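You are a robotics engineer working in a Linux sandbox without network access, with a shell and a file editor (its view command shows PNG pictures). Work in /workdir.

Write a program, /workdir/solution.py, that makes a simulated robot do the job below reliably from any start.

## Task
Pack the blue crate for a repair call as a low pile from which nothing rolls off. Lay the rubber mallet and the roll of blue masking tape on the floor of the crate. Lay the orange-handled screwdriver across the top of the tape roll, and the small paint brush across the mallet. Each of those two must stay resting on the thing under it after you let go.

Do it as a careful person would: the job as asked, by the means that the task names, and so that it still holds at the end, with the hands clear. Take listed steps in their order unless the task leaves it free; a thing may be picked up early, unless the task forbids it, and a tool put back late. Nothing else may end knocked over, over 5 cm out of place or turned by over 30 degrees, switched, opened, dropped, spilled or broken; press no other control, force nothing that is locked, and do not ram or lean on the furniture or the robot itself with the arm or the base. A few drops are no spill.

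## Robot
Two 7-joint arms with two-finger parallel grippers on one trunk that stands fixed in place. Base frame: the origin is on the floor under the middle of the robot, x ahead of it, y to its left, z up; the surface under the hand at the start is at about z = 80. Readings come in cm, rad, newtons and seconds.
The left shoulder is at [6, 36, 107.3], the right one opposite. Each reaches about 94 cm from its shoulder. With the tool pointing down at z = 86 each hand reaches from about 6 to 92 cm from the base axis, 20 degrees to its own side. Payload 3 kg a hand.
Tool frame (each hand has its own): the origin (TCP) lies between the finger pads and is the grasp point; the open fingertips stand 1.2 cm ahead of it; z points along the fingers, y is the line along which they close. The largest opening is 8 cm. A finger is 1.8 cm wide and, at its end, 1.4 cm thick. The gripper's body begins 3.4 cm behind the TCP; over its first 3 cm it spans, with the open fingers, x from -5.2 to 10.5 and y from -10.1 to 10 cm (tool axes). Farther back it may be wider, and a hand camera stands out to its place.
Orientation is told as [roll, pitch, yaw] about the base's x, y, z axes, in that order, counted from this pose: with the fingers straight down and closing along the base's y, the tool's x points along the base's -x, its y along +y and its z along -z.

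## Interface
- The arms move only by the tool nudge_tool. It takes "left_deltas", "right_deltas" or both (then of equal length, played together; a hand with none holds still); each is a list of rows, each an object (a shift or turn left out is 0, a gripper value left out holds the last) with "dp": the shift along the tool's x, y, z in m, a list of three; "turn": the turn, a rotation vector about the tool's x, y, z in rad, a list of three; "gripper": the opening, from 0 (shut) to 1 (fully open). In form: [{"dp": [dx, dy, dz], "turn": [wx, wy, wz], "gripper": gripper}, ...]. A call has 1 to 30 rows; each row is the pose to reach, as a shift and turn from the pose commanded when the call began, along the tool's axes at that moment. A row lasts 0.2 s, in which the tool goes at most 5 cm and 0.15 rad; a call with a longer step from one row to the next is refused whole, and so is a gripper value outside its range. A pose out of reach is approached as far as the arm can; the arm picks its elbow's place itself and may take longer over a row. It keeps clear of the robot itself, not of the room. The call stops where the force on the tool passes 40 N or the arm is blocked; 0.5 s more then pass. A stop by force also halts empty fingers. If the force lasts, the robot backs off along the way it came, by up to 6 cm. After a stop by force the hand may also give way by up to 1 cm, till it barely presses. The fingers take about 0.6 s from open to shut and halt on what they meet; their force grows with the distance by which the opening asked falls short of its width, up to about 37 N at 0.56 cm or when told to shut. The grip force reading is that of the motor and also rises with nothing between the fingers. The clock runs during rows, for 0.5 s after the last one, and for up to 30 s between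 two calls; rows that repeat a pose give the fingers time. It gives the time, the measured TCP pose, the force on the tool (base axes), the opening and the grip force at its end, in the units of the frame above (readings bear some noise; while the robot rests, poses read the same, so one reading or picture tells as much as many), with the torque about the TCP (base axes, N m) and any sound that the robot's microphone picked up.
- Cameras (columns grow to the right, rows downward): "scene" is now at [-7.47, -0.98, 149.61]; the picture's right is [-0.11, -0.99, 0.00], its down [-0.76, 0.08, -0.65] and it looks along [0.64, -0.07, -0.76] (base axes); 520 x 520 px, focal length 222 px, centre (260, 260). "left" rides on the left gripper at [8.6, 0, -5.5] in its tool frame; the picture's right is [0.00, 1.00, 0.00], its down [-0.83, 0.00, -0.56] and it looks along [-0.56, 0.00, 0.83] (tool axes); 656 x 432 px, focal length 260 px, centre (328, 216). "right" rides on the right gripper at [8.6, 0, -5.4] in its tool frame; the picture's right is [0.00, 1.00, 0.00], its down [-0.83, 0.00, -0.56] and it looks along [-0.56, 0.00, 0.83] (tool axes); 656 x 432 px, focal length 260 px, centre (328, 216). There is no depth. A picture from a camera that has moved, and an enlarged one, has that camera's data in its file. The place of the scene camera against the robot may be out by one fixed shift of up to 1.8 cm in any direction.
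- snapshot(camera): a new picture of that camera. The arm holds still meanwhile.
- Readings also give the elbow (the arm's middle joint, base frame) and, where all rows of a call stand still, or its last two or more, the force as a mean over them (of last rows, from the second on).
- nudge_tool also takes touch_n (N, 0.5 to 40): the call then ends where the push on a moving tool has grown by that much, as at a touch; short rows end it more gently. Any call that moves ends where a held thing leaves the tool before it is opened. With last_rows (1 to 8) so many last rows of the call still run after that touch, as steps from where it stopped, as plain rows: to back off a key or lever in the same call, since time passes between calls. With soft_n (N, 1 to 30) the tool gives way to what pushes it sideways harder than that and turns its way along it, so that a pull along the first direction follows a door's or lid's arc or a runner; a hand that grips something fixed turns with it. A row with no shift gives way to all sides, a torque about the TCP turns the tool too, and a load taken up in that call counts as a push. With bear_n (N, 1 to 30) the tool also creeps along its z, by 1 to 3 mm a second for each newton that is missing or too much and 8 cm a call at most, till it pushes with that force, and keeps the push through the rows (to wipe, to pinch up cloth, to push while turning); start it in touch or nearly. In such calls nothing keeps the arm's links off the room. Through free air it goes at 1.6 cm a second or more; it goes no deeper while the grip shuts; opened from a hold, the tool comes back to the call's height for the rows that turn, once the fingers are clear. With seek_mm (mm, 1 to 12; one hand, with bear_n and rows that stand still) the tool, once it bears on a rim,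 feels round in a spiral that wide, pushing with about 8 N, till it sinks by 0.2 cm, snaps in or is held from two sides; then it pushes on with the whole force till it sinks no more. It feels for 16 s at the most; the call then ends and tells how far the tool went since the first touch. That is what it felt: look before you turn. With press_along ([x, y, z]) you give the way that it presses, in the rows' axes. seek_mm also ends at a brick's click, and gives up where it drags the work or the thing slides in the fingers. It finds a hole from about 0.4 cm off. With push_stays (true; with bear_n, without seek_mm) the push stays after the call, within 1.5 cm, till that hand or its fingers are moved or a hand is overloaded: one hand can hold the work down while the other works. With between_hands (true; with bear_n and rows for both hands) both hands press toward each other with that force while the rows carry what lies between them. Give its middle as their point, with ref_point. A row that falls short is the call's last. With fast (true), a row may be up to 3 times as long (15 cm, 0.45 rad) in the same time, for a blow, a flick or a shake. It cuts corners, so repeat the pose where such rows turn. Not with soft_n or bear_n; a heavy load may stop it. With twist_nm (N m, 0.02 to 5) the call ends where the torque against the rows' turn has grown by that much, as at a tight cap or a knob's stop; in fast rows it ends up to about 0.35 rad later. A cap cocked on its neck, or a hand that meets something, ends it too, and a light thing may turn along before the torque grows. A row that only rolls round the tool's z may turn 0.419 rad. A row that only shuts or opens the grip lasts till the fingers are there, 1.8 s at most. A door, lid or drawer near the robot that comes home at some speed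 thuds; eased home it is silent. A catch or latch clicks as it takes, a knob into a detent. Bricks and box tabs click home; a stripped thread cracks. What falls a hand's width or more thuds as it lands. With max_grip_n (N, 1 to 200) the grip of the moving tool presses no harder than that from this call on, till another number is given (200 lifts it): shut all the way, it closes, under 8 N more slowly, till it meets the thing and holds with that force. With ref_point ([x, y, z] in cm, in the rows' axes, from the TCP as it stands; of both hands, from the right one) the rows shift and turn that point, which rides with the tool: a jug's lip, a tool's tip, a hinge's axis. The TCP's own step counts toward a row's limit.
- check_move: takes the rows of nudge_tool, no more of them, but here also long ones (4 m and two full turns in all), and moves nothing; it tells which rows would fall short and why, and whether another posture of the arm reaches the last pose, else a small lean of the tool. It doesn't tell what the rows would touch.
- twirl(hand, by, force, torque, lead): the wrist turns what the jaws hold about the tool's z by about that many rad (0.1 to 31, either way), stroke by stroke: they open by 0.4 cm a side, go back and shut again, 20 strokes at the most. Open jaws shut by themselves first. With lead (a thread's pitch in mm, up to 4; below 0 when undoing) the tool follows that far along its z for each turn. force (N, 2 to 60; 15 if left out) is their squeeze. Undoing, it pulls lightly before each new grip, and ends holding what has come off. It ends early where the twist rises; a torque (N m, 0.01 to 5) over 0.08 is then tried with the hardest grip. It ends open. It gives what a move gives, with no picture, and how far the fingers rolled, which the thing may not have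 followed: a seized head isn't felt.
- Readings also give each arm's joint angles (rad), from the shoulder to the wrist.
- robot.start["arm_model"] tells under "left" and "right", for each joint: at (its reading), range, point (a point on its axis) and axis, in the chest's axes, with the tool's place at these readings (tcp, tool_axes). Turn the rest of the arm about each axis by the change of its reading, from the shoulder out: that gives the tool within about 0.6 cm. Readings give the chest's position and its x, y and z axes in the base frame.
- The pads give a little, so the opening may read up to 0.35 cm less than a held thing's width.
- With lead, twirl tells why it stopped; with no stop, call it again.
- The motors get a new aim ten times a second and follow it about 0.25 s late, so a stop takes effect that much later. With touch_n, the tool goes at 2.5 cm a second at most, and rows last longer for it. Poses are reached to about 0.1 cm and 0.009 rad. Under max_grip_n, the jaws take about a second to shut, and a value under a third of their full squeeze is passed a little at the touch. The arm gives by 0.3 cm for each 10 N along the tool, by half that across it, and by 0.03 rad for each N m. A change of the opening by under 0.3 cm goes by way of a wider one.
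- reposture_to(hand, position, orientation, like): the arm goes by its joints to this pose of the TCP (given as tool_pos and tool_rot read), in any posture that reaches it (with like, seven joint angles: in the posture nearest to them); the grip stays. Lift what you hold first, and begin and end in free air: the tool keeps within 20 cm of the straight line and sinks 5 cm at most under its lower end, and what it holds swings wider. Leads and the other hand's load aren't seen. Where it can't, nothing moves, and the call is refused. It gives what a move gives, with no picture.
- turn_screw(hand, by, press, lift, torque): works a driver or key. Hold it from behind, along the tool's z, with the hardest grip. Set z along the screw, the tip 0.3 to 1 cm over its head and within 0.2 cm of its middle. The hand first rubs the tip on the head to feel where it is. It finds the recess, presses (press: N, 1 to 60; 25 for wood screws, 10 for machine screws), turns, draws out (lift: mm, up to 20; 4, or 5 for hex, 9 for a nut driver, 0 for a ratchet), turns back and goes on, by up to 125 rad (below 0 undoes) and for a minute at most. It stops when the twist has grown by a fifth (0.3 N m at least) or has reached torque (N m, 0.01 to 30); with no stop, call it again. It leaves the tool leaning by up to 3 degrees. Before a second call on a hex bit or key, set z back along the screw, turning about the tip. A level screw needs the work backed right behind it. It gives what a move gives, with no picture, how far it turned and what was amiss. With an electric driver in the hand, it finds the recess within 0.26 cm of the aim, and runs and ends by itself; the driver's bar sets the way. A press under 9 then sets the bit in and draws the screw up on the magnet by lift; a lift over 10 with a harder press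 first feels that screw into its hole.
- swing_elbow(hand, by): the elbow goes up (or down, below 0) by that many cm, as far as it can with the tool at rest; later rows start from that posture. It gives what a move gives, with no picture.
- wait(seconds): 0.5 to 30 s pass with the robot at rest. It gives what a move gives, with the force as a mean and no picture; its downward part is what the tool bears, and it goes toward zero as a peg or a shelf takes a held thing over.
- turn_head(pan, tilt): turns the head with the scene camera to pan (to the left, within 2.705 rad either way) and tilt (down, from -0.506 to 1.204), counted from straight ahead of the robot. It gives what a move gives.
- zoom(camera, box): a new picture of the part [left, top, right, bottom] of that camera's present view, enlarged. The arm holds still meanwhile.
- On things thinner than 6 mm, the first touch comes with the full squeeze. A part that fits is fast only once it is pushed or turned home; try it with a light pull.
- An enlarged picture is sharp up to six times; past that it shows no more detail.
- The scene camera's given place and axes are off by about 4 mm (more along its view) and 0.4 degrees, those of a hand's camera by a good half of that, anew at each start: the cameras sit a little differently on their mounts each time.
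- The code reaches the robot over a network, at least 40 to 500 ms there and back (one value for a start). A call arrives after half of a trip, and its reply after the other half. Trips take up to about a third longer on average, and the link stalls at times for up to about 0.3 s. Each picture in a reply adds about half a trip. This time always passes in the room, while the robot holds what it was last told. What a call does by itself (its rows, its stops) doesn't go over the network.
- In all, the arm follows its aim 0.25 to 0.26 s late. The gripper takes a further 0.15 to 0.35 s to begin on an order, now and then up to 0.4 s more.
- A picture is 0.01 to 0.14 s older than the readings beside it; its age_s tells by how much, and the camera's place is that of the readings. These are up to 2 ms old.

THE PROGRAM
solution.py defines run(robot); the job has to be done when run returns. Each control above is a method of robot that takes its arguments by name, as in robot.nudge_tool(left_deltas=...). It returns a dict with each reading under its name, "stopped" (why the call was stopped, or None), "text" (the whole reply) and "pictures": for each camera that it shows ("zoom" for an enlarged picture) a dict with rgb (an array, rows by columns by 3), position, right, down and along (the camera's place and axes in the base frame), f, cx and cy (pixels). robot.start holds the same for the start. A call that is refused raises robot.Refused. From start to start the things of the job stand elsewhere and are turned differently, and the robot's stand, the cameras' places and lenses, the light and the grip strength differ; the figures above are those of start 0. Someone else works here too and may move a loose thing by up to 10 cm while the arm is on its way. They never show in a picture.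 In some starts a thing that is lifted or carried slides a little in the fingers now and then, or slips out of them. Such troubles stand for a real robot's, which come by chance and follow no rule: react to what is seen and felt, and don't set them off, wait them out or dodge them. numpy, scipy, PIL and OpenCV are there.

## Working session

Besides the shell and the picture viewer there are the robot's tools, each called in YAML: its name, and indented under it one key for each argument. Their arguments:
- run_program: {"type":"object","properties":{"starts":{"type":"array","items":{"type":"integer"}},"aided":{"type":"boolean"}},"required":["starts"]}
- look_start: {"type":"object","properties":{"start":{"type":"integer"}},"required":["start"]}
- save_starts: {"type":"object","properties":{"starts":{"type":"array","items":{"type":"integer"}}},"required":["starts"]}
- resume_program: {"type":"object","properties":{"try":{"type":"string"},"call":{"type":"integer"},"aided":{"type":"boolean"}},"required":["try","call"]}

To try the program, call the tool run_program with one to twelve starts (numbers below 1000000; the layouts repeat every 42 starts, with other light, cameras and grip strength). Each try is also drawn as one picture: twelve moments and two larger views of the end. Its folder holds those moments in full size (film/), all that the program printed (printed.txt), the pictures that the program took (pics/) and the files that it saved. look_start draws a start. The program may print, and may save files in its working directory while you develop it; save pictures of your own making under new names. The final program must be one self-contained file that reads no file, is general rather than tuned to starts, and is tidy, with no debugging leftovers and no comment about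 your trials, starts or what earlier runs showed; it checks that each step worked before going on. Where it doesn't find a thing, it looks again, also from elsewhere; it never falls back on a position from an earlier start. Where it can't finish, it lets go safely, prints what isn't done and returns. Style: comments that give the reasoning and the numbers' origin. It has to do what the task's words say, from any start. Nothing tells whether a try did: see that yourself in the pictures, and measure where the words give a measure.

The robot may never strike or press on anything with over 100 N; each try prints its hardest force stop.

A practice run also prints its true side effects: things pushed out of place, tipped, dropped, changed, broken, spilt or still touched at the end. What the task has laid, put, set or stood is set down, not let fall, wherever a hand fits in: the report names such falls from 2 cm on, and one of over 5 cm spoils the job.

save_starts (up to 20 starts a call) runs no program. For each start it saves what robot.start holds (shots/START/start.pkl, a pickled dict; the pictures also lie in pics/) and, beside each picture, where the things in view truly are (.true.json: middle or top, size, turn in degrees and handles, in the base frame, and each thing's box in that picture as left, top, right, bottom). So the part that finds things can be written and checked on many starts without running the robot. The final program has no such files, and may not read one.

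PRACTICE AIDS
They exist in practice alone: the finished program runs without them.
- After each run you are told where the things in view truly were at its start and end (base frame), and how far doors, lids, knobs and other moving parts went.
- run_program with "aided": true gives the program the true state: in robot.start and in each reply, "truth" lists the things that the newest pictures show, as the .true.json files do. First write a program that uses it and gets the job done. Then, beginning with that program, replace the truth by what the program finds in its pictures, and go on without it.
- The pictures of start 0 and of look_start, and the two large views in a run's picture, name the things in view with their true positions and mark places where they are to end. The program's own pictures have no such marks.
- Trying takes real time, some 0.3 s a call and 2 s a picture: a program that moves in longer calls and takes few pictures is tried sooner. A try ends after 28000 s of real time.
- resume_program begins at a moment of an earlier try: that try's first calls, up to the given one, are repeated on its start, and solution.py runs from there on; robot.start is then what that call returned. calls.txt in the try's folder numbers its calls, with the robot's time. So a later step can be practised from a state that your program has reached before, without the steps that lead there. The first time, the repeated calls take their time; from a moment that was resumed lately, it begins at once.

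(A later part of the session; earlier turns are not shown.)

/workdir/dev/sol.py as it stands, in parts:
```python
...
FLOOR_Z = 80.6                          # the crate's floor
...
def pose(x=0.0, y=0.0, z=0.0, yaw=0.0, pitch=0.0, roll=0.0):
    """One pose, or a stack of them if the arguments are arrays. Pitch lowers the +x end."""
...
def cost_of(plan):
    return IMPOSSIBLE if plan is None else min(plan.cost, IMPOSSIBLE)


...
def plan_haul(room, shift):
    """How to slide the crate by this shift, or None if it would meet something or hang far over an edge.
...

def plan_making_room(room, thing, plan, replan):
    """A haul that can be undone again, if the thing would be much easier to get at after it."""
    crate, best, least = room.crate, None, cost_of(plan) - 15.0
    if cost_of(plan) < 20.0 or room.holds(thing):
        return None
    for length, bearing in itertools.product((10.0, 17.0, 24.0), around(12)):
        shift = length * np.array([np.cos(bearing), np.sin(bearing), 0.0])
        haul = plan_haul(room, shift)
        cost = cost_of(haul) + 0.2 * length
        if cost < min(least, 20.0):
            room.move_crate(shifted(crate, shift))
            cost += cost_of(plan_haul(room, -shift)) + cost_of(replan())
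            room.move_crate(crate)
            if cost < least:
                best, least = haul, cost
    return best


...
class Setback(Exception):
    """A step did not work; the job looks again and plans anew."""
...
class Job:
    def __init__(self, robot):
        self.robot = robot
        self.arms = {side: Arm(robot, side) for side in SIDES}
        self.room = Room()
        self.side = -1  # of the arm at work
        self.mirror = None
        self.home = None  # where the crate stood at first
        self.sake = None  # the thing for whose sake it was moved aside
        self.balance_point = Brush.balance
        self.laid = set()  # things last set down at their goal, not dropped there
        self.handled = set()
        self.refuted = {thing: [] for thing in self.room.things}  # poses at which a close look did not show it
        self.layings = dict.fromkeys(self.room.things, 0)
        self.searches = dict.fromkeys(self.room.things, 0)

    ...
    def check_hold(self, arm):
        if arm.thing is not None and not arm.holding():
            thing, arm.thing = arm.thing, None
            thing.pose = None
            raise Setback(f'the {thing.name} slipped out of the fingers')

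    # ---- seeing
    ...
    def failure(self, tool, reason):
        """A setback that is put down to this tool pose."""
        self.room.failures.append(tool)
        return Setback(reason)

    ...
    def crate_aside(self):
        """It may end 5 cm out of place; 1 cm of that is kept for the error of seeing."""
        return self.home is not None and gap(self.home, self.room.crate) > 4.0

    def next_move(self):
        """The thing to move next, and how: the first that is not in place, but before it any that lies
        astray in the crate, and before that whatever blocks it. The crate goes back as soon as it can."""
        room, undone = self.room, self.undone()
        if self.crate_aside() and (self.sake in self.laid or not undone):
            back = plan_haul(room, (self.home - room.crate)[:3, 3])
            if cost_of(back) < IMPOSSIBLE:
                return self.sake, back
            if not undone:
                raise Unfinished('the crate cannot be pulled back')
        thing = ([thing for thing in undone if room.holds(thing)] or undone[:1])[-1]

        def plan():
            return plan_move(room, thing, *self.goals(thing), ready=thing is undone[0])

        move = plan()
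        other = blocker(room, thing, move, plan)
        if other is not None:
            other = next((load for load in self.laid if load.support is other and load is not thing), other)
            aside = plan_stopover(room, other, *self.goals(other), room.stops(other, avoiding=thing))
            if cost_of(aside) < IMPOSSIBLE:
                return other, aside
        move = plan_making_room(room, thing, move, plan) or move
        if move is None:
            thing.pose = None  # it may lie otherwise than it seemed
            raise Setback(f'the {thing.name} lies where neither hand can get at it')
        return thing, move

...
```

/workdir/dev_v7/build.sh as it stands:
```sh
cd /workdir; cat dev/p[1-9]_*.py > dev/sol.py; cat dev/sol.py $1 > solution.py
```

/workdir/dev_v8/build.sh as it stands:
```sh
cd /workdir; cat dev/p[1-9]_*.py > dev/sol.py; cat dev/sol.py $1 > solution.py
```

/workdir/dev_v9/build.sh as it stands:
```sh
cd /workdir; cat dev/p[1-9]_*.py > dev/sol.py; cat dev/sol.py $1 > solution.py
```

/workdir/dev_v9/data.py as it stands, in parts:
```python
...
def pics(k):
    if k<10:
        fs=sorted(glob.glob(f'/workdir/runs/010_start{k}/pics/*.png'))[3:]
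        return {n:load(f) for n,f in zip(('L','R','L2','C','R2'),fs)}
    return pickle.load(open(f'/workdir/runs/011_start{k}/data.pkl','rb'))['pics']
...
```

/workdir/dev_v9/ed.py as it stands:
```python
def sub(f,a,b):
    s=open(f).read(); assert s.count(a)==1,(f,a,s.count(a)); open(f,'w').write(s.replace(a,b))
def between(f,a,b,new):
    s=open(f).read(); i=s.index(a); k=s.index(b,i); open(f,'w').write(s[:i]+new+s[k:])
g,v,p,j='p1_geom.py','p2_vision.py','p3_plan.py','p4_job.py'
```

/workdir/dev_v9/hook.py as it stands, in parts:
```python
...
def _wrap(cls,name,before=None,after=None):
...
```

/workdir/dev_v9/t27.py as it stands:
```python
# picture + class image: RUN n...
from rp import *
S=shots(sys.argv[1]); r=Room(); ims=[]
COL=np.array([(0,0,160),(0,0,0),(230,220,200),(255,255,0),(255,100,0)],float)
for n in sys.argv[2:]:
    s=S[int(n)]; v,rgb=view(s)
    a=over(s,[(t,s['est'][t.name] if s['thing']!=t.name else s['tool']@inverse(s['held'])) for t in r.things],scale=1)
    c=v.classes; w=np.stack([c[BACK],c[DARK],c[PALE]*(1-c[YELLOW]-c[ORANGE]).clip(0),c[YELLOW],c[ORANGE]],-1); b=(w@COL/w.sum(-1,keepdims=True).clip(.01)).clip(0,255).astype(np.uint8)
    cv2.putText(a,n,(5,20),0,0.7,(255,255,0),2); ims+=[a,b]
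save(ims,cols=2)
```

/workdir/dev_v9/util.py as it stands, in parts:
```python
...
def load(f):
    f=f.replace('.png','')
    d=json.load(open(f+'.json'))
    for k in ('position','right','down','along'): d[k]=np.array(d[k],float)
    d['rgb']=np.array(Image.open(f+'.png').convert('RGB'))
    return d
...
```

```bash
cd /workdir/runs/038_start109; cut -c1-190 log.txt | head -42
```

```text
[9 268s]  see mallet True q0.55/1.00 n8 (70.53,12.78,82.04 y-162.7 p-2.7 r0.0) ERR s-0.44 l-0.00 y7.3 tz83.5 tilt90
[9 268s]  see tape True q0.96/1.00 n9 (63.93,34.58,81.26 y94.2 p-0.0 r-0.1) ERR s-0.17 l0.08 y0.0 tz81.2 tilt0
[9 268s]  see screwdriver True q0.48/1.00 n9 (87.39,-41.61,81.29 y-178.3 p1.7 r0.1) ERR s0.51 l-0.21 y-0.3 tz81.5 tilt0
[9 268s]  see brush True q0.85/1.00 n9 (58.19,-46.66,80.61 y40.9 p0.3 r-0.1) ERR s-0.28 l0.16 y-0.1 tz80.6 tilt0
[11 282s]  see brush True q0.78/1.00 n1 (58.61,-46.50,80.62 y40.6 p0.3 r-0.2) ERR s0.15 l0.00 y-0.4 tz80.6 tilt0
[13 286s]  see brush True q0.87/1.00 n1 (58.19,-46.65,80.60 y40.6 p0.4 r-0.1) ERR s-0.26 l0.17 y-0.4 tz80.6 tilt0
[15 290s]  see brush True q0.87/1.00 n1 (58.20,-46.88,80.60 y41.0 p1.0 r-0.0) ERR s-0.41 l-0.02 y0.0 tz80.6 tilt0
[15 290s] CALIB right [-0.24 -0.13]
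[18 297s]  see tape True q0.97/1.00 n1 (64.07,34.68,81.26 y95.0 p0.4 r0.0) ERR s-0.03 l0.18 y0.0 tz81.2 tilt0
[20 302s]  see tape True q0.97/1.00 n1 (63.97,34.60,81.25 y96.2 p0.2 r-0.0) ERR s-0.13 l0.09 y0.0 tz81.2 tilt0
[22 306s]  see tape True q0.98/1.00 n1 (64.03,34.42,81.25 y93.4 p-0.0 r-0.0) ERR s-0.07 l-0.08 y0.0 tz81.2 tilt0
[22 306s] CALIB left [-0.12 -0.03]
[22 306s] ADVANCE [[-0.012, 0.162], [-0.499, -0.11]]
[22 306s] PICK mallet left c6.4 o8.0 tilt7 (57.11,11.94,83.14 y-72.7 p-6.9 r0.8) at [13.1 -3.2  0.5] stop (70.00,20.00,82.04 y-162.7 p-2.7 r0.0)
[25 315s]  see mallet True q0.89/1.00 n1 (69.95,13.34,83.16 y-166.2 p-8.0 r81.4) ERR s0.03 l-0.65 y3.8 tz83.5 tilt90
[25 315s] SETBACK the mallet lies elsewhere now
[25 315s] ADVANCE [[0.086, 0.342], [-0.499, -0.11]]
[26 327s] STROKE mallet right c0.6 (58.11,9.75,91.06 y90.0 p6.9 r0.0) (56.67,15.57,91.06 y90.0 p6.9 r0.0)
[30 339s]  see mallet True q0.85/1.00 n1 (69.99,13.73,83.02 y-166.6 p-7.6 r82.2) ERR s-0.08 l-1.03 y3.4 tz83.5 tilt90
[33 343s]  see mallet True q0.87/0.99 n1 (69.97,13.84,82.82 y-166.4 p-8.1 r81.8) ERR s-0.07 l-1.14 y3.6 tz83.5 tilt90
[35 350s]    stop  [58.11, 10.3, 91.72] [0.2, -0.1, 1.6]
[36 354s]  ended (56.70,16.19,91.54 y90.2 p6.7 r-0.2)
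[40 361s]  see mallet True q0.83/1.00 n1 (68.90,19.10,82.08 y-175.0 p-0.4 r-0.3) ERR s-0.10 l0.01 y-1.0 tz82.9 tilt0
[40 361s] ADVANCE [[-0.538, -0.082], [0.501, 0.496]]
[40 361s] PICK mallet right c1.7 o5.0 tilt8 (62.72,18.56,82.43 y-175.0 p3.0 r-7.2) at [6.2 0.  0.3] stop None
[43 368s]  see mallet True q0.91/0.74 n1 (68.45,19.14,82.09 y-173.8 p-0.1 r-0.3) ERR s0.34 l-0.08 y0.2 tz82.9 tilt0
[46 376s]  see mallet True q0.76/0.51 n1 (68.45,19.15,82.04 y-173.9 p-1.6 r-0.1) ERR s0.34 l-0.08 y0.1 tz82.9 tilt0
[49 384s]  gripped 2.35 (-6.11,0.07,-0.68 y-0.6 p-3.3 r6.7)
[51 387s]  held mallet (-6.08,-0.03,-1.01 y-0.4 p-5.6 r6.6) open2.34 ERR s0.36 l-0.17 y0.6 tz86.0 tilt1
[51 387s]  carry z 95 95 97 100 100 100 100 100 100 100 100 100 100 turn73 (69.33,-8.79,100.49 y112.9 p2.2 r-6.6)
[52 391s]    stop stopped in row 12 (right hand): the held thing left the tool; the commanded pose is now the measured one [65.86, 3.87, 100.17] [-0.5, -1.7, 0.9]
[52 391s] SETBACK the mallet slipped out of the fingers
[52 391s] FIND mallet
[57 408s]  crate (68.04,-15.39,80.60 y92.5 p-0.0 r0.0) ERR s0.52 l0.13 y-0.5 tz87.5 tilt0
[69 447s]  see mallet True q0.86/0.97 n40 (73.02,6.61,83.05 y-179.7 p-7.7 r82.1) ERR s-0.38 l-0.54 y4.3 tz83.5 tilt87
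[69 447s] ADVANCE [[-0.25, 0.361], [-0.974, 0.269]]
[70 459s] STROKE mallet right c3.6 (61.69,6.42,91.47 y87.5 p25.3 r-10.2) (61.66,12.42,91.47 y87.5 p25.3 r-10.2)
[74 470s]  see mallet False q0.37/0.95 n1 (72.88,6.88,83.34 y179.6 p-7.0 r82.8) ERR s-0.23 l-0.80 y3.6 tz83.5 tilt87
[74 470s] SETBACK the mallet is not where it was
[74 470s] FIND mallet
[78 483s]  crate (68.11,-15.69,80.60 y92.8 p-0.0 r0.0) ERR s0.22 l0.08 y-0.2 tz87.5 tilt0
[90 522s]  see mallet True q0.72/0.98 n47 (73.02,6.65,83.11 y-179.9 p-7.8 r82.1) ERR s-0.38 l-0.58 y4.1 tz83.5 tilt87
```

```bash
cd /workdir/runs/038_start109; cut -c1-200 log.txt | sed -n 43,140p
```

```text
[90 522s] ADVANCE [[-0.255, 0.365], [-0.983, 0.284]]
[90 522s] STROKE mallet left c2.3 (60.73,6.32,91.24 y-90.0 p-20.6 r0.0) (60.72,12.32,91.24 y-90.0 p-20.6 r0.0)
[93 538s]  see mallet True q0.87/0.88 n1 (72.59,6.77,83.24 y179.4 p-8.3 r81.6) ERR s0.06 l-0.66 y3.4 tz83.5 tilt87
[96 542s]  see mallet True q0.87/0.84 n1 (72.58,6.77,83.29 y179.4 p-8.3 r81.6) ERR s0.07 l-0.67 y3.4 tz83.5 tilt87
[98 549s]    stop  [60.17, 6.68, 91.93] [0.1, -0.1, 0.0]
[99 553s]  ended (60.52,12.64,91.65 y-90.9 p-20.5 r0.0)
[105 565s]  see mallet True q0.79/1.00 n1 (73.15,11.86,82.11 y170.2 p-2.1 r-0.4) ERR s-0.04 l-0.06 y0.2 tz82.9 tilt0
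[105 565s] ADVANCE [[0.045, 0.368], [-0.983, 0.284]]
[105 565s] PICK mallet left c6.0 o8.0 tilt1 (60.81,17.22,83.11 y-99.8 p0.4 r1.4) at [13.1 -3.2  0.5] stop (70.00,16.00,82.11 y170.2 p-2.1 r-0.4)
[108 574s]  see mallet True q0.85/1.00 n1 (73.08,11.87,82.11 y170.5 p-2.3 r0.0) ERR s0.03 l-0.06 y0.5 tz82.9 tilt0
[111 581s]  see mallet True q0.88/0.75 n1 (73.05,11.87,82.09 y170.2 p-3.1 r-0.5) ERR s0.06 l-0.06 y0.2 tz82.9 tilt0
[114 589s]  gripped 5.71 (3.24,12.98,-1.38 y-90.0 p-3.4 r0.1)
[114 589s] DRAG (70.00,16.00,82.11 y170.2 p-2.1 r-0.4)
[120 601s]  see mallet True q0.85/1.00 n1 (69.98,16.07,82.08 y170.6 p-2.0 r-0.0) ERR s-0.07 l-0.08 y0.6 tz82.9 tilt0
[120 601s] ADVANCE [[-0.188, 0.466], [-0.983, 0.284]]
[121 607s] PICK mallet right c3.9 o5.0 tilt1 (63.88,17.08,82.59 y-9.4 p-1.5 r0.0) at [6.2 0.  0.3] stop None
[124 614s]  see mallet True q0.85/0.94 n1 (70.22,15.90,82.06 y169.7 p-1.3 r-0.1) ERR s-0.33 l0.04 y-0.3 tz82.9 tilt0
[127 622s]  see mallet True q0.84/0.89 n1 (70.19,15.85,81.99 y169.6 p-2.1 r-0.3) ERR s-0.31 l0.10 y-0.4 tz82.9 tilt0
[130 630s]  gripped 2.3 (6.19,-0.07,-0.74 y180.0 p-3.8 r-0.1)
[132 632s]  held mallet (6.16,-0.05,-0.99 y179.8 p-5.3 r-0.8) open2.3 ERR s-0.26 l0.07 y-0.7 tz85.9 tilt0
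[132 632s]  carry z 94 94 100 100 100 100 100 100 101 101 101 101 101 101 turn82 (70.13,-21.76,100.54 y71.8 p-1.8 r-0.8)
[133 636s]    stop stopped in row 13 (right hand): the held thing left the tool; the commanded pose is now the measured one [67.56, -4.53, 100.51] [0.8, -1.4, -0.4]
[133 636s] SETBACK the mallet slipped out of the fingers
[133 636s] FIND mallet
[134 641s] STRAIGHTEN right [-2.515, 1.098, 2.278, 2.398, -0.747, 1.625, 0.079]
[135 647s]   -> [-0.548, -0.599, -0.065, 2.466, -0.04, 1.271, -0.595]
[138 652s]  crate (69.15,-21.80,80.60 y98.8 p-0.0 r0.0) ERR s0.01 l0.05 y-0.2 tz87.5 tilt0
[141 660s]  see mallet True q0.65/1.00 n18 (72.06,9.19,81.92 y-176.8 p-0.9 r0.2) ERR s-0.36 l-0.06 y-0.8 tz82.9 tilt0
[141 660s] ADVANCE [[-0.742, 0.086], [0.051, 0.616]]
[142 670s] PICK mallet right c4.0 o5.0 tilt8 (64.57,8.77,82.33 y3.2 p4.3 r-7.0) at [7.5 0.  0.3] stop None
[145 676s]  see mallet True q0.86/1.00 n1 (71.98,9.10,82.07 y-175.8 p-1.4 r-0.2) ERR s-0.28 l0.02 y0.2 tz82.9 tilt0
[148 684s]  see mallet True q0.86/0.91 n1 (72.01,9.07,82.04 y-175.8 p-1.9 r-0.4) ERR s-0.30 l0.05 y0.2 tz82.9 tilt0
[151 692s]  gripped 2.35 (7.42,0.13,-0.01 y179.4 p2.9 r-6.6)
[153 694s]  held mallet (7.42,-0.18,-0.22 y178.9 p0.2 r-7.4) open2.34 ERR s-0.27 l0.16 y-0.6 tz85.8 tilt0
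[153 694s]  carry z 93 100 100 100 100 100 100 100 100 100 100 100 100 turn74 (71.51,-28.79,100.49 y78.7 p3.8 r-7.3)
[155 699s]  held mallet (7.44,-0.08,-0.35 y179.8 p0.2 r-7.6) open2.34 ERR s-0.29 l0.16 y-0.1 tz101.2 tilt1
[158 708s]  held mallet (7.41,-0.14,-0.43 y179.4 p-0.4 r-7.9) open2.33 ERR s-0.30 l0.14 y0.1 tz86.3 tilt1
[160 714s]    stop  [71.48, -28.64, 83.23] [-0.6, -0.2, -4.3]
[160 714s]  down (73.16,-21.59,82.70 y-102.4 p-3.4 r-0.0) dz-0.28
[167 726s]  crate (69.16,-21.85,80.60 y98.8 p-0.0 r0.0) ERR s-0.04 l0.05 y-0.2 tz87.5 tilt0
[167 726s]  see mallet True q0.80/1.00 n1 (73.06,-21.55,82.63 y-101.8 p-2.4 r-0.1) ERR s-0.16 l0.03 y0.2 tz83.5 tilt0
[167 726s] ADVANCE [[-0.742, 0.086], [-0.386, 0.668]]
[168 730s] PICK tape left c3.2 o4.4 tilt7 (64.36,29.86,81.55 y-176.6 p6.9 r-0.0) at [0.  4.7 0.3] stop None
[171 738s]  see tape True q1.00/1.00 n1 (64.05,34.53,81.23 y95.6 p0.1 r-0.1) ERR s-0.05 l0.03 y0.0 tz81.2 tilt0
[174 747s]  see tape True q1.00/0.83 n1 (64.04,34.52,81.20 y101.4 p0.2 r-0.1) ERR s-0.06 l0.02 y0.0 tz81.2 tilt0
[177 755s]  gripped 1.85 (0.06,-4.75,-0.07 y-0.2 p-6.8 r-0.0)
[179 757s]  held tape (0.07,-4.73,-0.14 y-0.2 p-7.1 r-0.1) open1.85 ERR s-0.13 l0.10 y0.0 tz84.4 tilt0
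[179 757s]  carry z 86 86 86 86 86 91 94 99 99 99 99 99 99 99 turn25 (63.82,-18.75,98.92 y158.9 p7.1 r0.1)
[181 762s]  held tape (0.12,-4.71,-0.20 y-0.2 p-7.2 r-0.3) open1.85 ERR s-0.21 l0.07 y0.0 tz98.7 tilt0
[184 771s]  held tape (0.04,-4.71,-0.19 y-0.2 p-6.8 r-0.3) open1.85 ERR s-0.09 l0.09 y0.0 tz84.4 tilt1
[186 776s]    stop  [63.82, -18.67, 81.99] [0.7, 0.6, -0.4]
[186 776s]  down (65.47,-14.32,81.85 y158.8 p-0.0 r0.0) dz-0.09
[193 791s]  crate (69.18,-21.69,80.60 y99.0 p-0.0 r0.0) ERR s0.11 l0.00 y0.0 tz87.5 tilt0
[193 791s]  see tape True q0.98/1.00 n1 (65.55,-14.36,81.85 y157.6 p0.4 r0.1) ERR s-0.07 l0.01 y0.0 tz81.8 tilt0
[193 791s] ADVANCE [[0.663, 0.054], [-0.778, 0.12]]
[193 791s] SETBACK the screwdriver lies where neither hand can get at it
[193 791s] FIND screwdriver
[197 814s]  crate (69.19,-21.74,80.60 y99.0 p-0.0 r0.0) ERR s0.06 l0.00 y0.0 tz87.5 tilt0
[225 885s]  see screwdriver True q0.64/1.00 n42 (88.20,-41.79,81.25 y-178.7 p3.0 r0.0) ERR s-0.30 l0.00 y-0.7 tz81.5 tilt0
[225 885s] ADVANCE [[0.061, -0.553], [-0.508, 0.569]]
[225 885s] SETBACK the screwdriver lies where neither hand can get at it
[225 885s] FIND screwdriver
[228 903s]  crate (69.15,-21.80,80.60 y99.0 p-0.0 r0.0) ERR s0.01 l0.05 y0.0 tz87.5 tilt0
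[232 913s]  see screwdriver True q0.62/1.00 n9 (88.26,-41.77,81.25 y-178.7 p3.1 r0.1) ERR s-0.36 l-0.02 y-0.7 tz81.5 tilt0
[232 913s] ADVANCE [[0.061, -0.553], [-0.463, 0.496]]
[232 913s] SETBACK the screwdriver lies where neither hand can get at it
[232 913s] FIND screwdriver
[235 929s]  crate (69.16,-21.85,80.60 y99.0 p-0.0 r0.0) ERR s-0.04 l0.05 y0.0 tz87.5 tilt0
[239 939s]  see screwdriver True q0.63/1.00 n10 (88.16,-41.77,81.31 y-178.8 p3.0 r0.0) ERR s-0.26 l-0.02 y-0.8 tz81.5 tilt0
[239 939s] ADVANCE [[0.061, -0.553], [-0.414, 0.428]]
[239 939s] SETBACK the screwdriver lies where neither hand can get at it
[239 939s] FIND screwdriver
[242 956s]  crate (69.16,-21.85,80.60 y99.0 p-0.0 r0.0) ERR s-0.04 l0.05 y0.0 tz87.5 tilt0
[245 961s]  see screwdriver True q0.63/1.00 n10 (88.21,-41.80,81.25 y-178.8 p3.1 r0.1) ERR s-0.31 l0.01 y-0.8 tz81.5 tilt0
[245 961s] ADVANCE [[0.061, -0.553], [-0.417, 0.426]]
[245 961s] SETBACK the screwdriver lies where neither hand can get at it
[245 961s] FIND screwdriver
[248 979s]  crate (69.16,-21.85,80.60 y99.0 p-0.0 r0.0) ERR s-0.04 l0.05 y0.0 tz87.5 tilt0
[251 984s]  see screwdriver True q0.66/1.00 n10 (88.18,-41.82,81.25 y-178.8 p2.8 r0.0) ERR s-0.28 l0.03 y-0.8 tz81.5 tilt0
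[251 984s] ADVANCE [[0.061, -0.553], [-0.422, 0.435]]
[251 984s] SETBACK the screwdriver lies where neither hand can get at it
[251 984s] FIND screwdriver
[254 1003s]  crate (69.16,-21.90,80.60 y99.0 p-0.0 r0.0) ERR s-0.09 l0.05 y0.0 tz87.5 tilt0
[257 1008s]  see screwdriver True q0.62/1.00 n7 (88.22,-41.81,81.25 y-178.7 p2.8 r0.0) ERR s-0.32 l0.02 y-0.7 tz81.5 tilt0
[257 1008s] ADVANCE [[0.061, -0.553], [-0.417, 0.428]]
[257 1008s] SETBACK the screwdriver lies where neither hand can get at it
[257 1008s] FIND screwdriver
[260 1024s]  crate (69.16,-21.90,80.60 y99.0 p-0.0 r0.0) ERR s-0.09 l0.05 y0.0 tz87.5 tilt0
[263 1029s]  see screwdriver True q0.66/1.00 n10 (88.16,-41.79,81.31 y-178.8 p3.0 r0.0) ERR s-0.26 l0.00 y-0.8 tz81.5 tilt0
[263 1029s] ADVANCE [[0.061, -0.553], [-0.417, 0.429]]
[263 1029s] SETBACK the screwdriver lies where neither hand can get at it
[263 1029s] FIND screwdriver
[266 1046s]  crate (69.16,-21.90,80.60 y99.0 p-0.0 r0.0) ERR s-0.09 l0.05 y0.0 tz87.5 tilt0
[269 1051s]  see screwdriver True q0.64/1.00 n10 (88.16,-41.79,81.31 y-178.8 p2.8 r0.0) ERR s-0.26 l-0.00 y-0.8 tz81.5 tilt0
[269 1051s] ADVANCE [[0.061, -0.553], [-0.428, 0.445]]
[269 1051s] SETBACK the screwdriver lies where neither hand can get at it
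[269 1051s] FIND screwdriver
[270 1068s] END real 1052 layings {'mallet': 1, 'tape': 1, 'screwdriver': 0, 'brush': 0}
```

View /workdir/runs/038_start109/film.png

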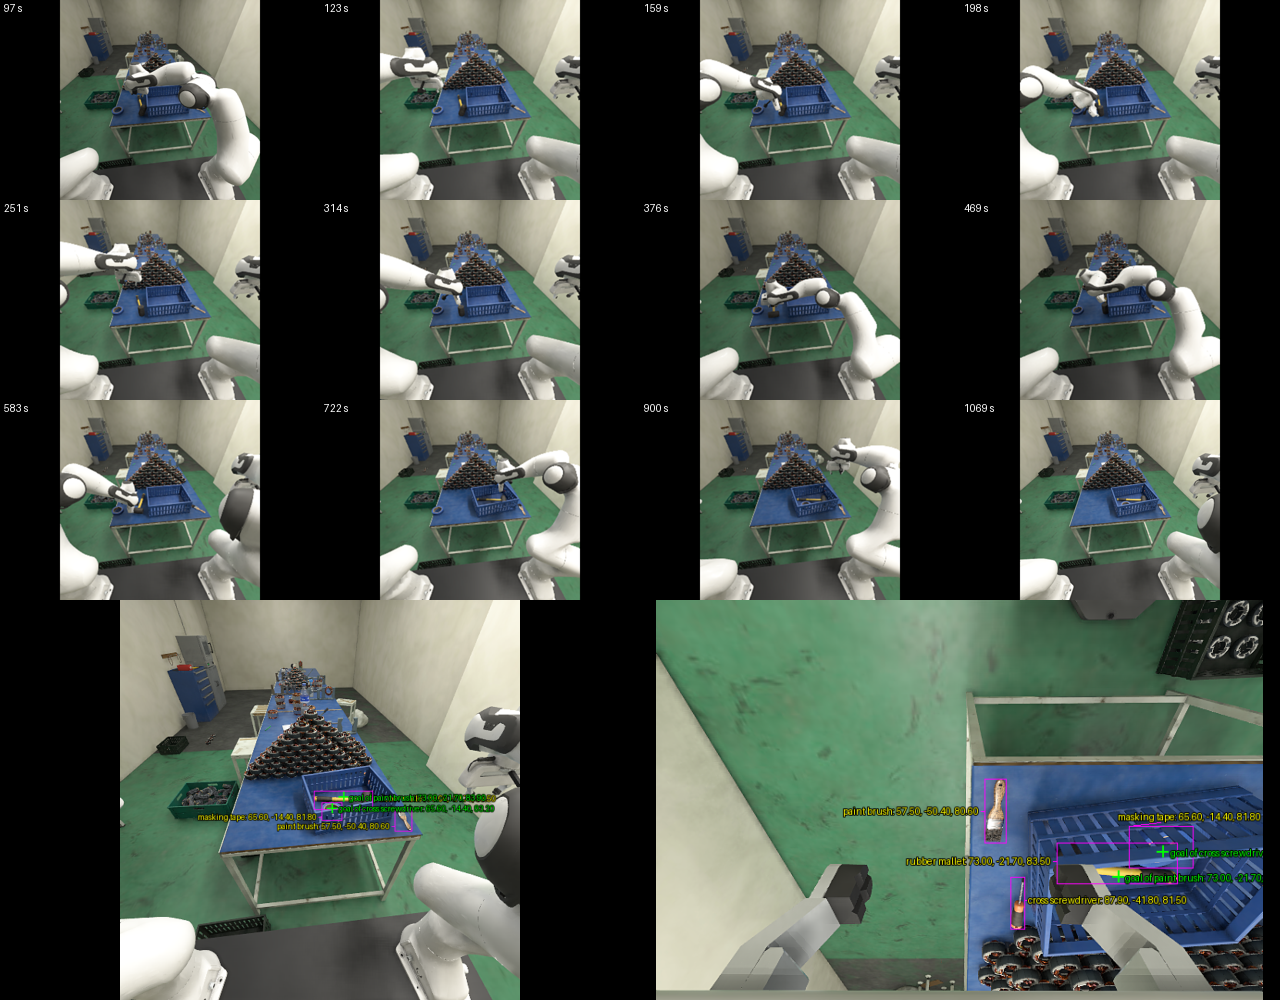

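```bash
cd /workdir/dev; python - <<'E'
from ed import *
sub(j,"if self.crate_aside() and (self.sake in self.laid or not undone):","if self.crate_aside() and self.sake not in undone:")
sub(j,"move = plan_making_room(room, thing, move, plan) or move","move = plan_making_room(room, thing, move, plan, self.home) or move")
sub(p,"def plan_making_room(room, thing, plan, replan):\n    \"\"\"A haul that can be undone again, if","def plan_making_room(room, thing, plan, replan, home):\n    \"\"\"A haul from which the crate can go home again, if")
sub(p,"cost += cost_of(plan_haul(room, -shift)) + cost_of(replan())","cost += cost_of(plan_haul(room, (home - room.crate)[:3, 3])) + cost_of(replan())")
sub(j,"""                thing.pose = None
                raise Setback(f'the {thing.name} is not where it was')
            change""","""                thing.pose = None
                raise self.failure(tool, f'the {thing.name} is not where it was')  # or a wall hides it from here
            change""")
sub(j,"self.sake = None  # the thing for whose sake it was moved aside","self.sake = None  # the thing for whose sake it was moved aside, unless it was knocked aside")
E
bash build.sh dev/hook.py; awk 'length>120' sol.py; tail -2 ../runs/038_start109/calls.txt; grep -n "^23[3-6] " ../runs/038_start109/calls.txt
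OMP_NUM_THREADS=1 PYTHONPATH=.:$PYTHONPATH python t27.py 038_start109 74 138 2>&1 | tail -3
```

```text
370 1051.9 s snapshot
371 1068.4 s nudge_tool
233:233 632.6 s snapshot
234:234 636.4 s nudge_tool
235:235 641.3 s nudge_tool
236:236 646.8 s reposture_to
    assert len(fs)==len(S),(len(fs),len(S))
           ^^^^^^^^^^^^^^^
AssertionError: (74, 73)
```

View /workdir/dev/o.png

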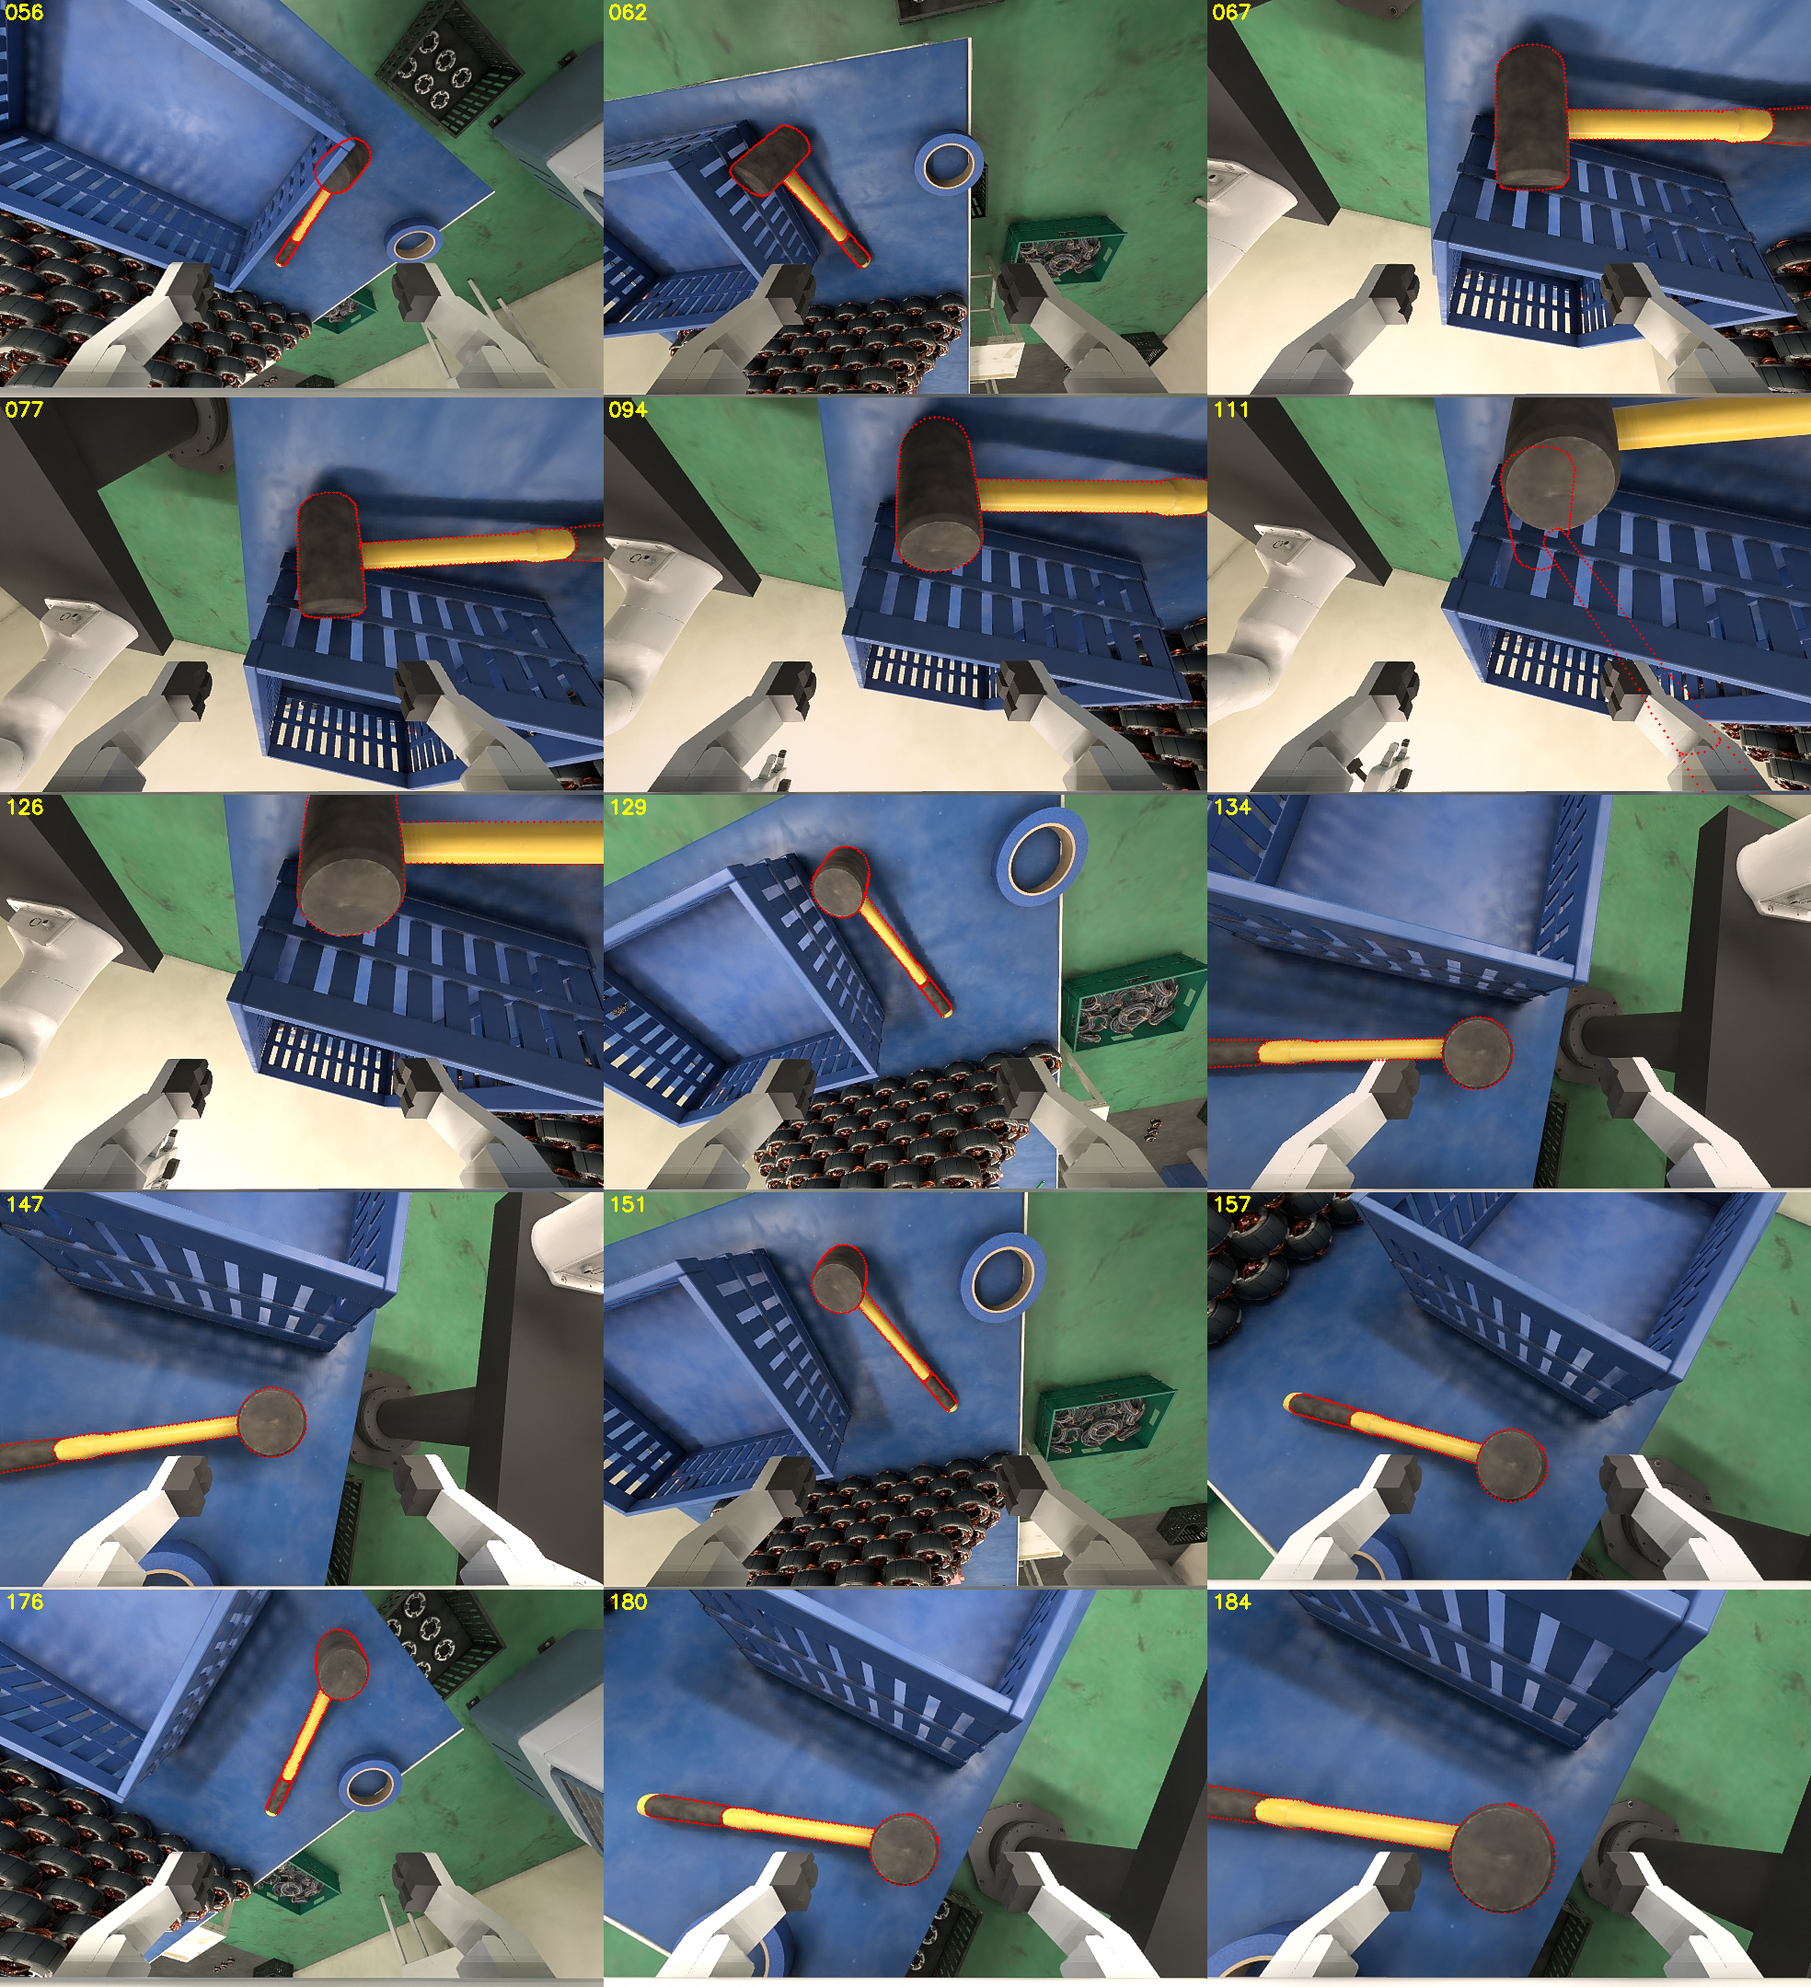

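```bash
cd /workdir/dev; python - <<'E'
import pickle,glob,cv2,numpy as np
d='/workdir/runs/038_start109'; S=pickle.load(open(d+'/pics.pkl','rb')); fs=sorted(glob.glob(d+'/pics/*.png'))[-len(S):]
ims=[cv2.imread(f) for s,f in zip(S,fs) if s['n'] in (74,138)]
cv2.imwrite('o.png',np.hstack(ims))
E
cat hook.py > /tmp/h.py; cat >> /tmp/h.py <<'E'
def _home(r,j): j.home=pose(68.1,-15.0,FLOOR_Z,np.radians(92))
_wrap(Job,'survey',after=_home)
E
bash build.sh /tmp/h.py
```

```text
(no output)
```

View /workdir/dev/o.png

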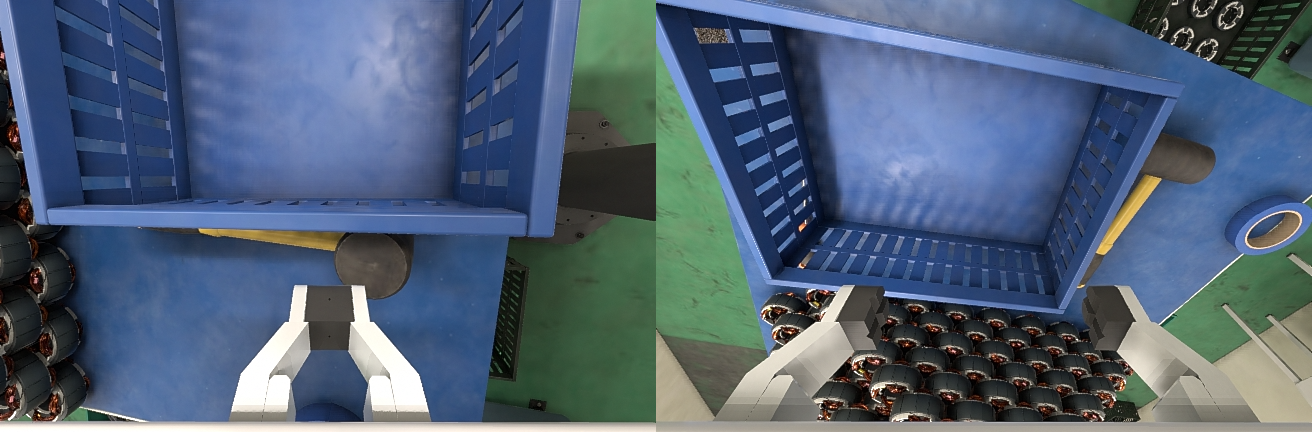

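resume_program:
  try: "038_start109"
  call: 236
  aided: true

```text
start 109: the program ran to its end; ended at 824 s after 86 calls; force stops 1, the hardest at 44 N; side effects: mallet on the floor; mallet was dropped, not set down; picture: runs/039_start109/film.png
truly, at the start (base frame, cm): rubber mallet middle [67.2, 20.0, 82.9], turned -180.0 degrees; blue crate top [68.1, -15.0, 80.6], turned 92.0 degrees; masking tape middle [64.1, 34.5, 81.2], turned -1.0 degrees; cross screwdriver middle [87.9, -41.8, 81.5], turned -178.0 degrees; paint brush middle [58.5, -46.6, 80.6], turned 41.0 degrees; blue crate middle [68.1, -15.0, 87.5], turned 92.0 degrees
truly, at the end (base frame, cm): rubber mallet middle [107.7, -18.5, 3.5], turned 165.0 degrees; masking tape middle [64.1, 34.5, 81.2], turned -1.0 degrees; cross screwdriver middle [87.9, -41.8, 81.5], turned -178.0 degrees; paint brush middle [58.5, -46.6, 80.6], turned 41.0 degrees
Not finished: the mallet is nowhere to be seen. Not in place: mallet, tape, screwdriver, brush.
```

```bash
cd /workdir/runs/039_start109; cut -c1-200 log.txt | head -30; ls film; sed -n '150,156p;230,245p' calls.txt
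```

```text
[7 616s] STRAIGHTEN left [0.199, -0.784, -0.656, 2.438, -0.449, 1.391, -0.215]
[8 618s]   -> [-0.546, -0.597, -0.079, 2.463, -0.04, 1.276, -0.593]
[10 623s]  see mallet False q0.15/1.00 n9 (83.57,-41.83,82.15 y-177.9 p-3.5 r-0.1) ERR s17.28 l28.78 y17.1 tz3.5 tilt87
[10 623s]  see tape True q0.95/1.00 n9 (63.96,34.59,81.26 y119.7 p0.1 r-0.1) ERR s-0.14 l0.09 y0.0 tz81.2 tilt0
[10 623s]  see screwdriver True q0.49/1.00 n9 (87.32,-41.60,81.35 y-178.6 p1.9 r0.1) ERR s0.58 l-0.23 y-0.6 tz81.5 tilt0
[10 623s]  see brush True q0.84/1.00 n9 (58.19,-46.63,80.60 y41.0 p0.4 r-0.1) ERR s-0.26 l0.18 y-0.0 tz80.6 tilt0
[12 639s]  see brush True q0.79/1.00 n1 (58.60,-46.50,80.62 y40.6 p0.4 r-0.2) ERR s0.14 l0.01 y-0.4 tz80.6 tilt0
[14 643s]  see brush True q0.86/1.00 n1 (58.20,-46.61,80.61 y40.6 p0.1 r-0.2) ERR s-0.23 l0.19 y-0.4 tz80.6 tilt0
[16 647s]  see brush True q0.84/1.00 n1 (58.21,-46.91,80.60 y41.0 p1.0 r0.0) ERR s-0.42 l-0.05 y0.0 tz80.6 tilt0
[16 647s] CALIB right [-0.25 -0.14]
[19 654s]  see tape True q0.95/1.00 n1 (64.09,34.66,81.26 y120.0 p0.3 r0.0) ERR s-0.02 l0.16 y0.0 tz81.2 tilt0
[21 658s]  see tape True q0.96/1.00 n1 (63.93,34.58,81.24 y121.2 p-0.0 r0.1) ERR s-0.17 l0.07 y0.0 tz81.2 tilt0
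[23 663s]  see tape True q0.98/1.00 n1 (64.00,34.44,81.25 y119.9 p-0.1 r-0.0) ERR s-0.10 l-0.06 y0.0 tz81.2 tilt0
[23 663s] CALIB left [-0.12 -0.04]
[23 663s] FIND mallet
[27 672s]  crate (68.02,-15.05,80.60 y92.0 p-0.0 r0.0) ERR s0.05 l0.08 y0.0 tz87.5 tilt0
[54 732s]  see mallet False q0.18/0.43 n39 (86.45,37.51,83.53 y-108.1 p-9.0 r63.0) ERR s35.03 l-48.60 y86.9 tz3.5 tilt87
[57 739s]  crate (68.13,-15.20,80.60 y92.0 p-0.0 r0.0) ERR s-0.10 l-0.02 y0.0 tz87.5 tilt0
[85 817s]  see mallet False q0.28/0.48 n68 (50.58,-53.70,83.33 y-139.3 p-8.1 r-63.5) ERR s46.07 l48.78 y55.7 tz3.5 tilt87
[86 823s] END real 308 layings {'mallet': 0, 'tape': 0, 'screwdriver': 0, 'brush': 0}
00_251s.png
01_283s.png
02_314s.png
03_354s.png
04_399s.png
05_458s.png
06_482s.png
07_538s.png
08_602s.png
09_673s.png
10_751s.png
11_824s.png
150 384.3 s nudge_tool
151 386.7 s nudge_tool
152 387.2 s snapshot
153 391.6 s nudge_tool
154 398.6 s nudge_tool
155 400.4 s nudge_tool
156 402.2 s nudge_tool
230 587.6 s nudge_tool
231 589.4 s nudge_tool
232 593.2 s nudge_tool
233 593.6 s snapshot
234 595.1 s nudge_tool
235 596.3 s nudge_tool
236 602.2 s reposture_to
237 603.4 s nudge_tool
238 606.6 s nudge_tool
239 607.1 s snapshot
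240 609.3 s nudge_tool
241 612.3 s nudge_tool
242 612.8 s snapshot
243 615.8 s nudge_tool
244 618.2 s reposture_to
245 623.2 s nudge_tool
```

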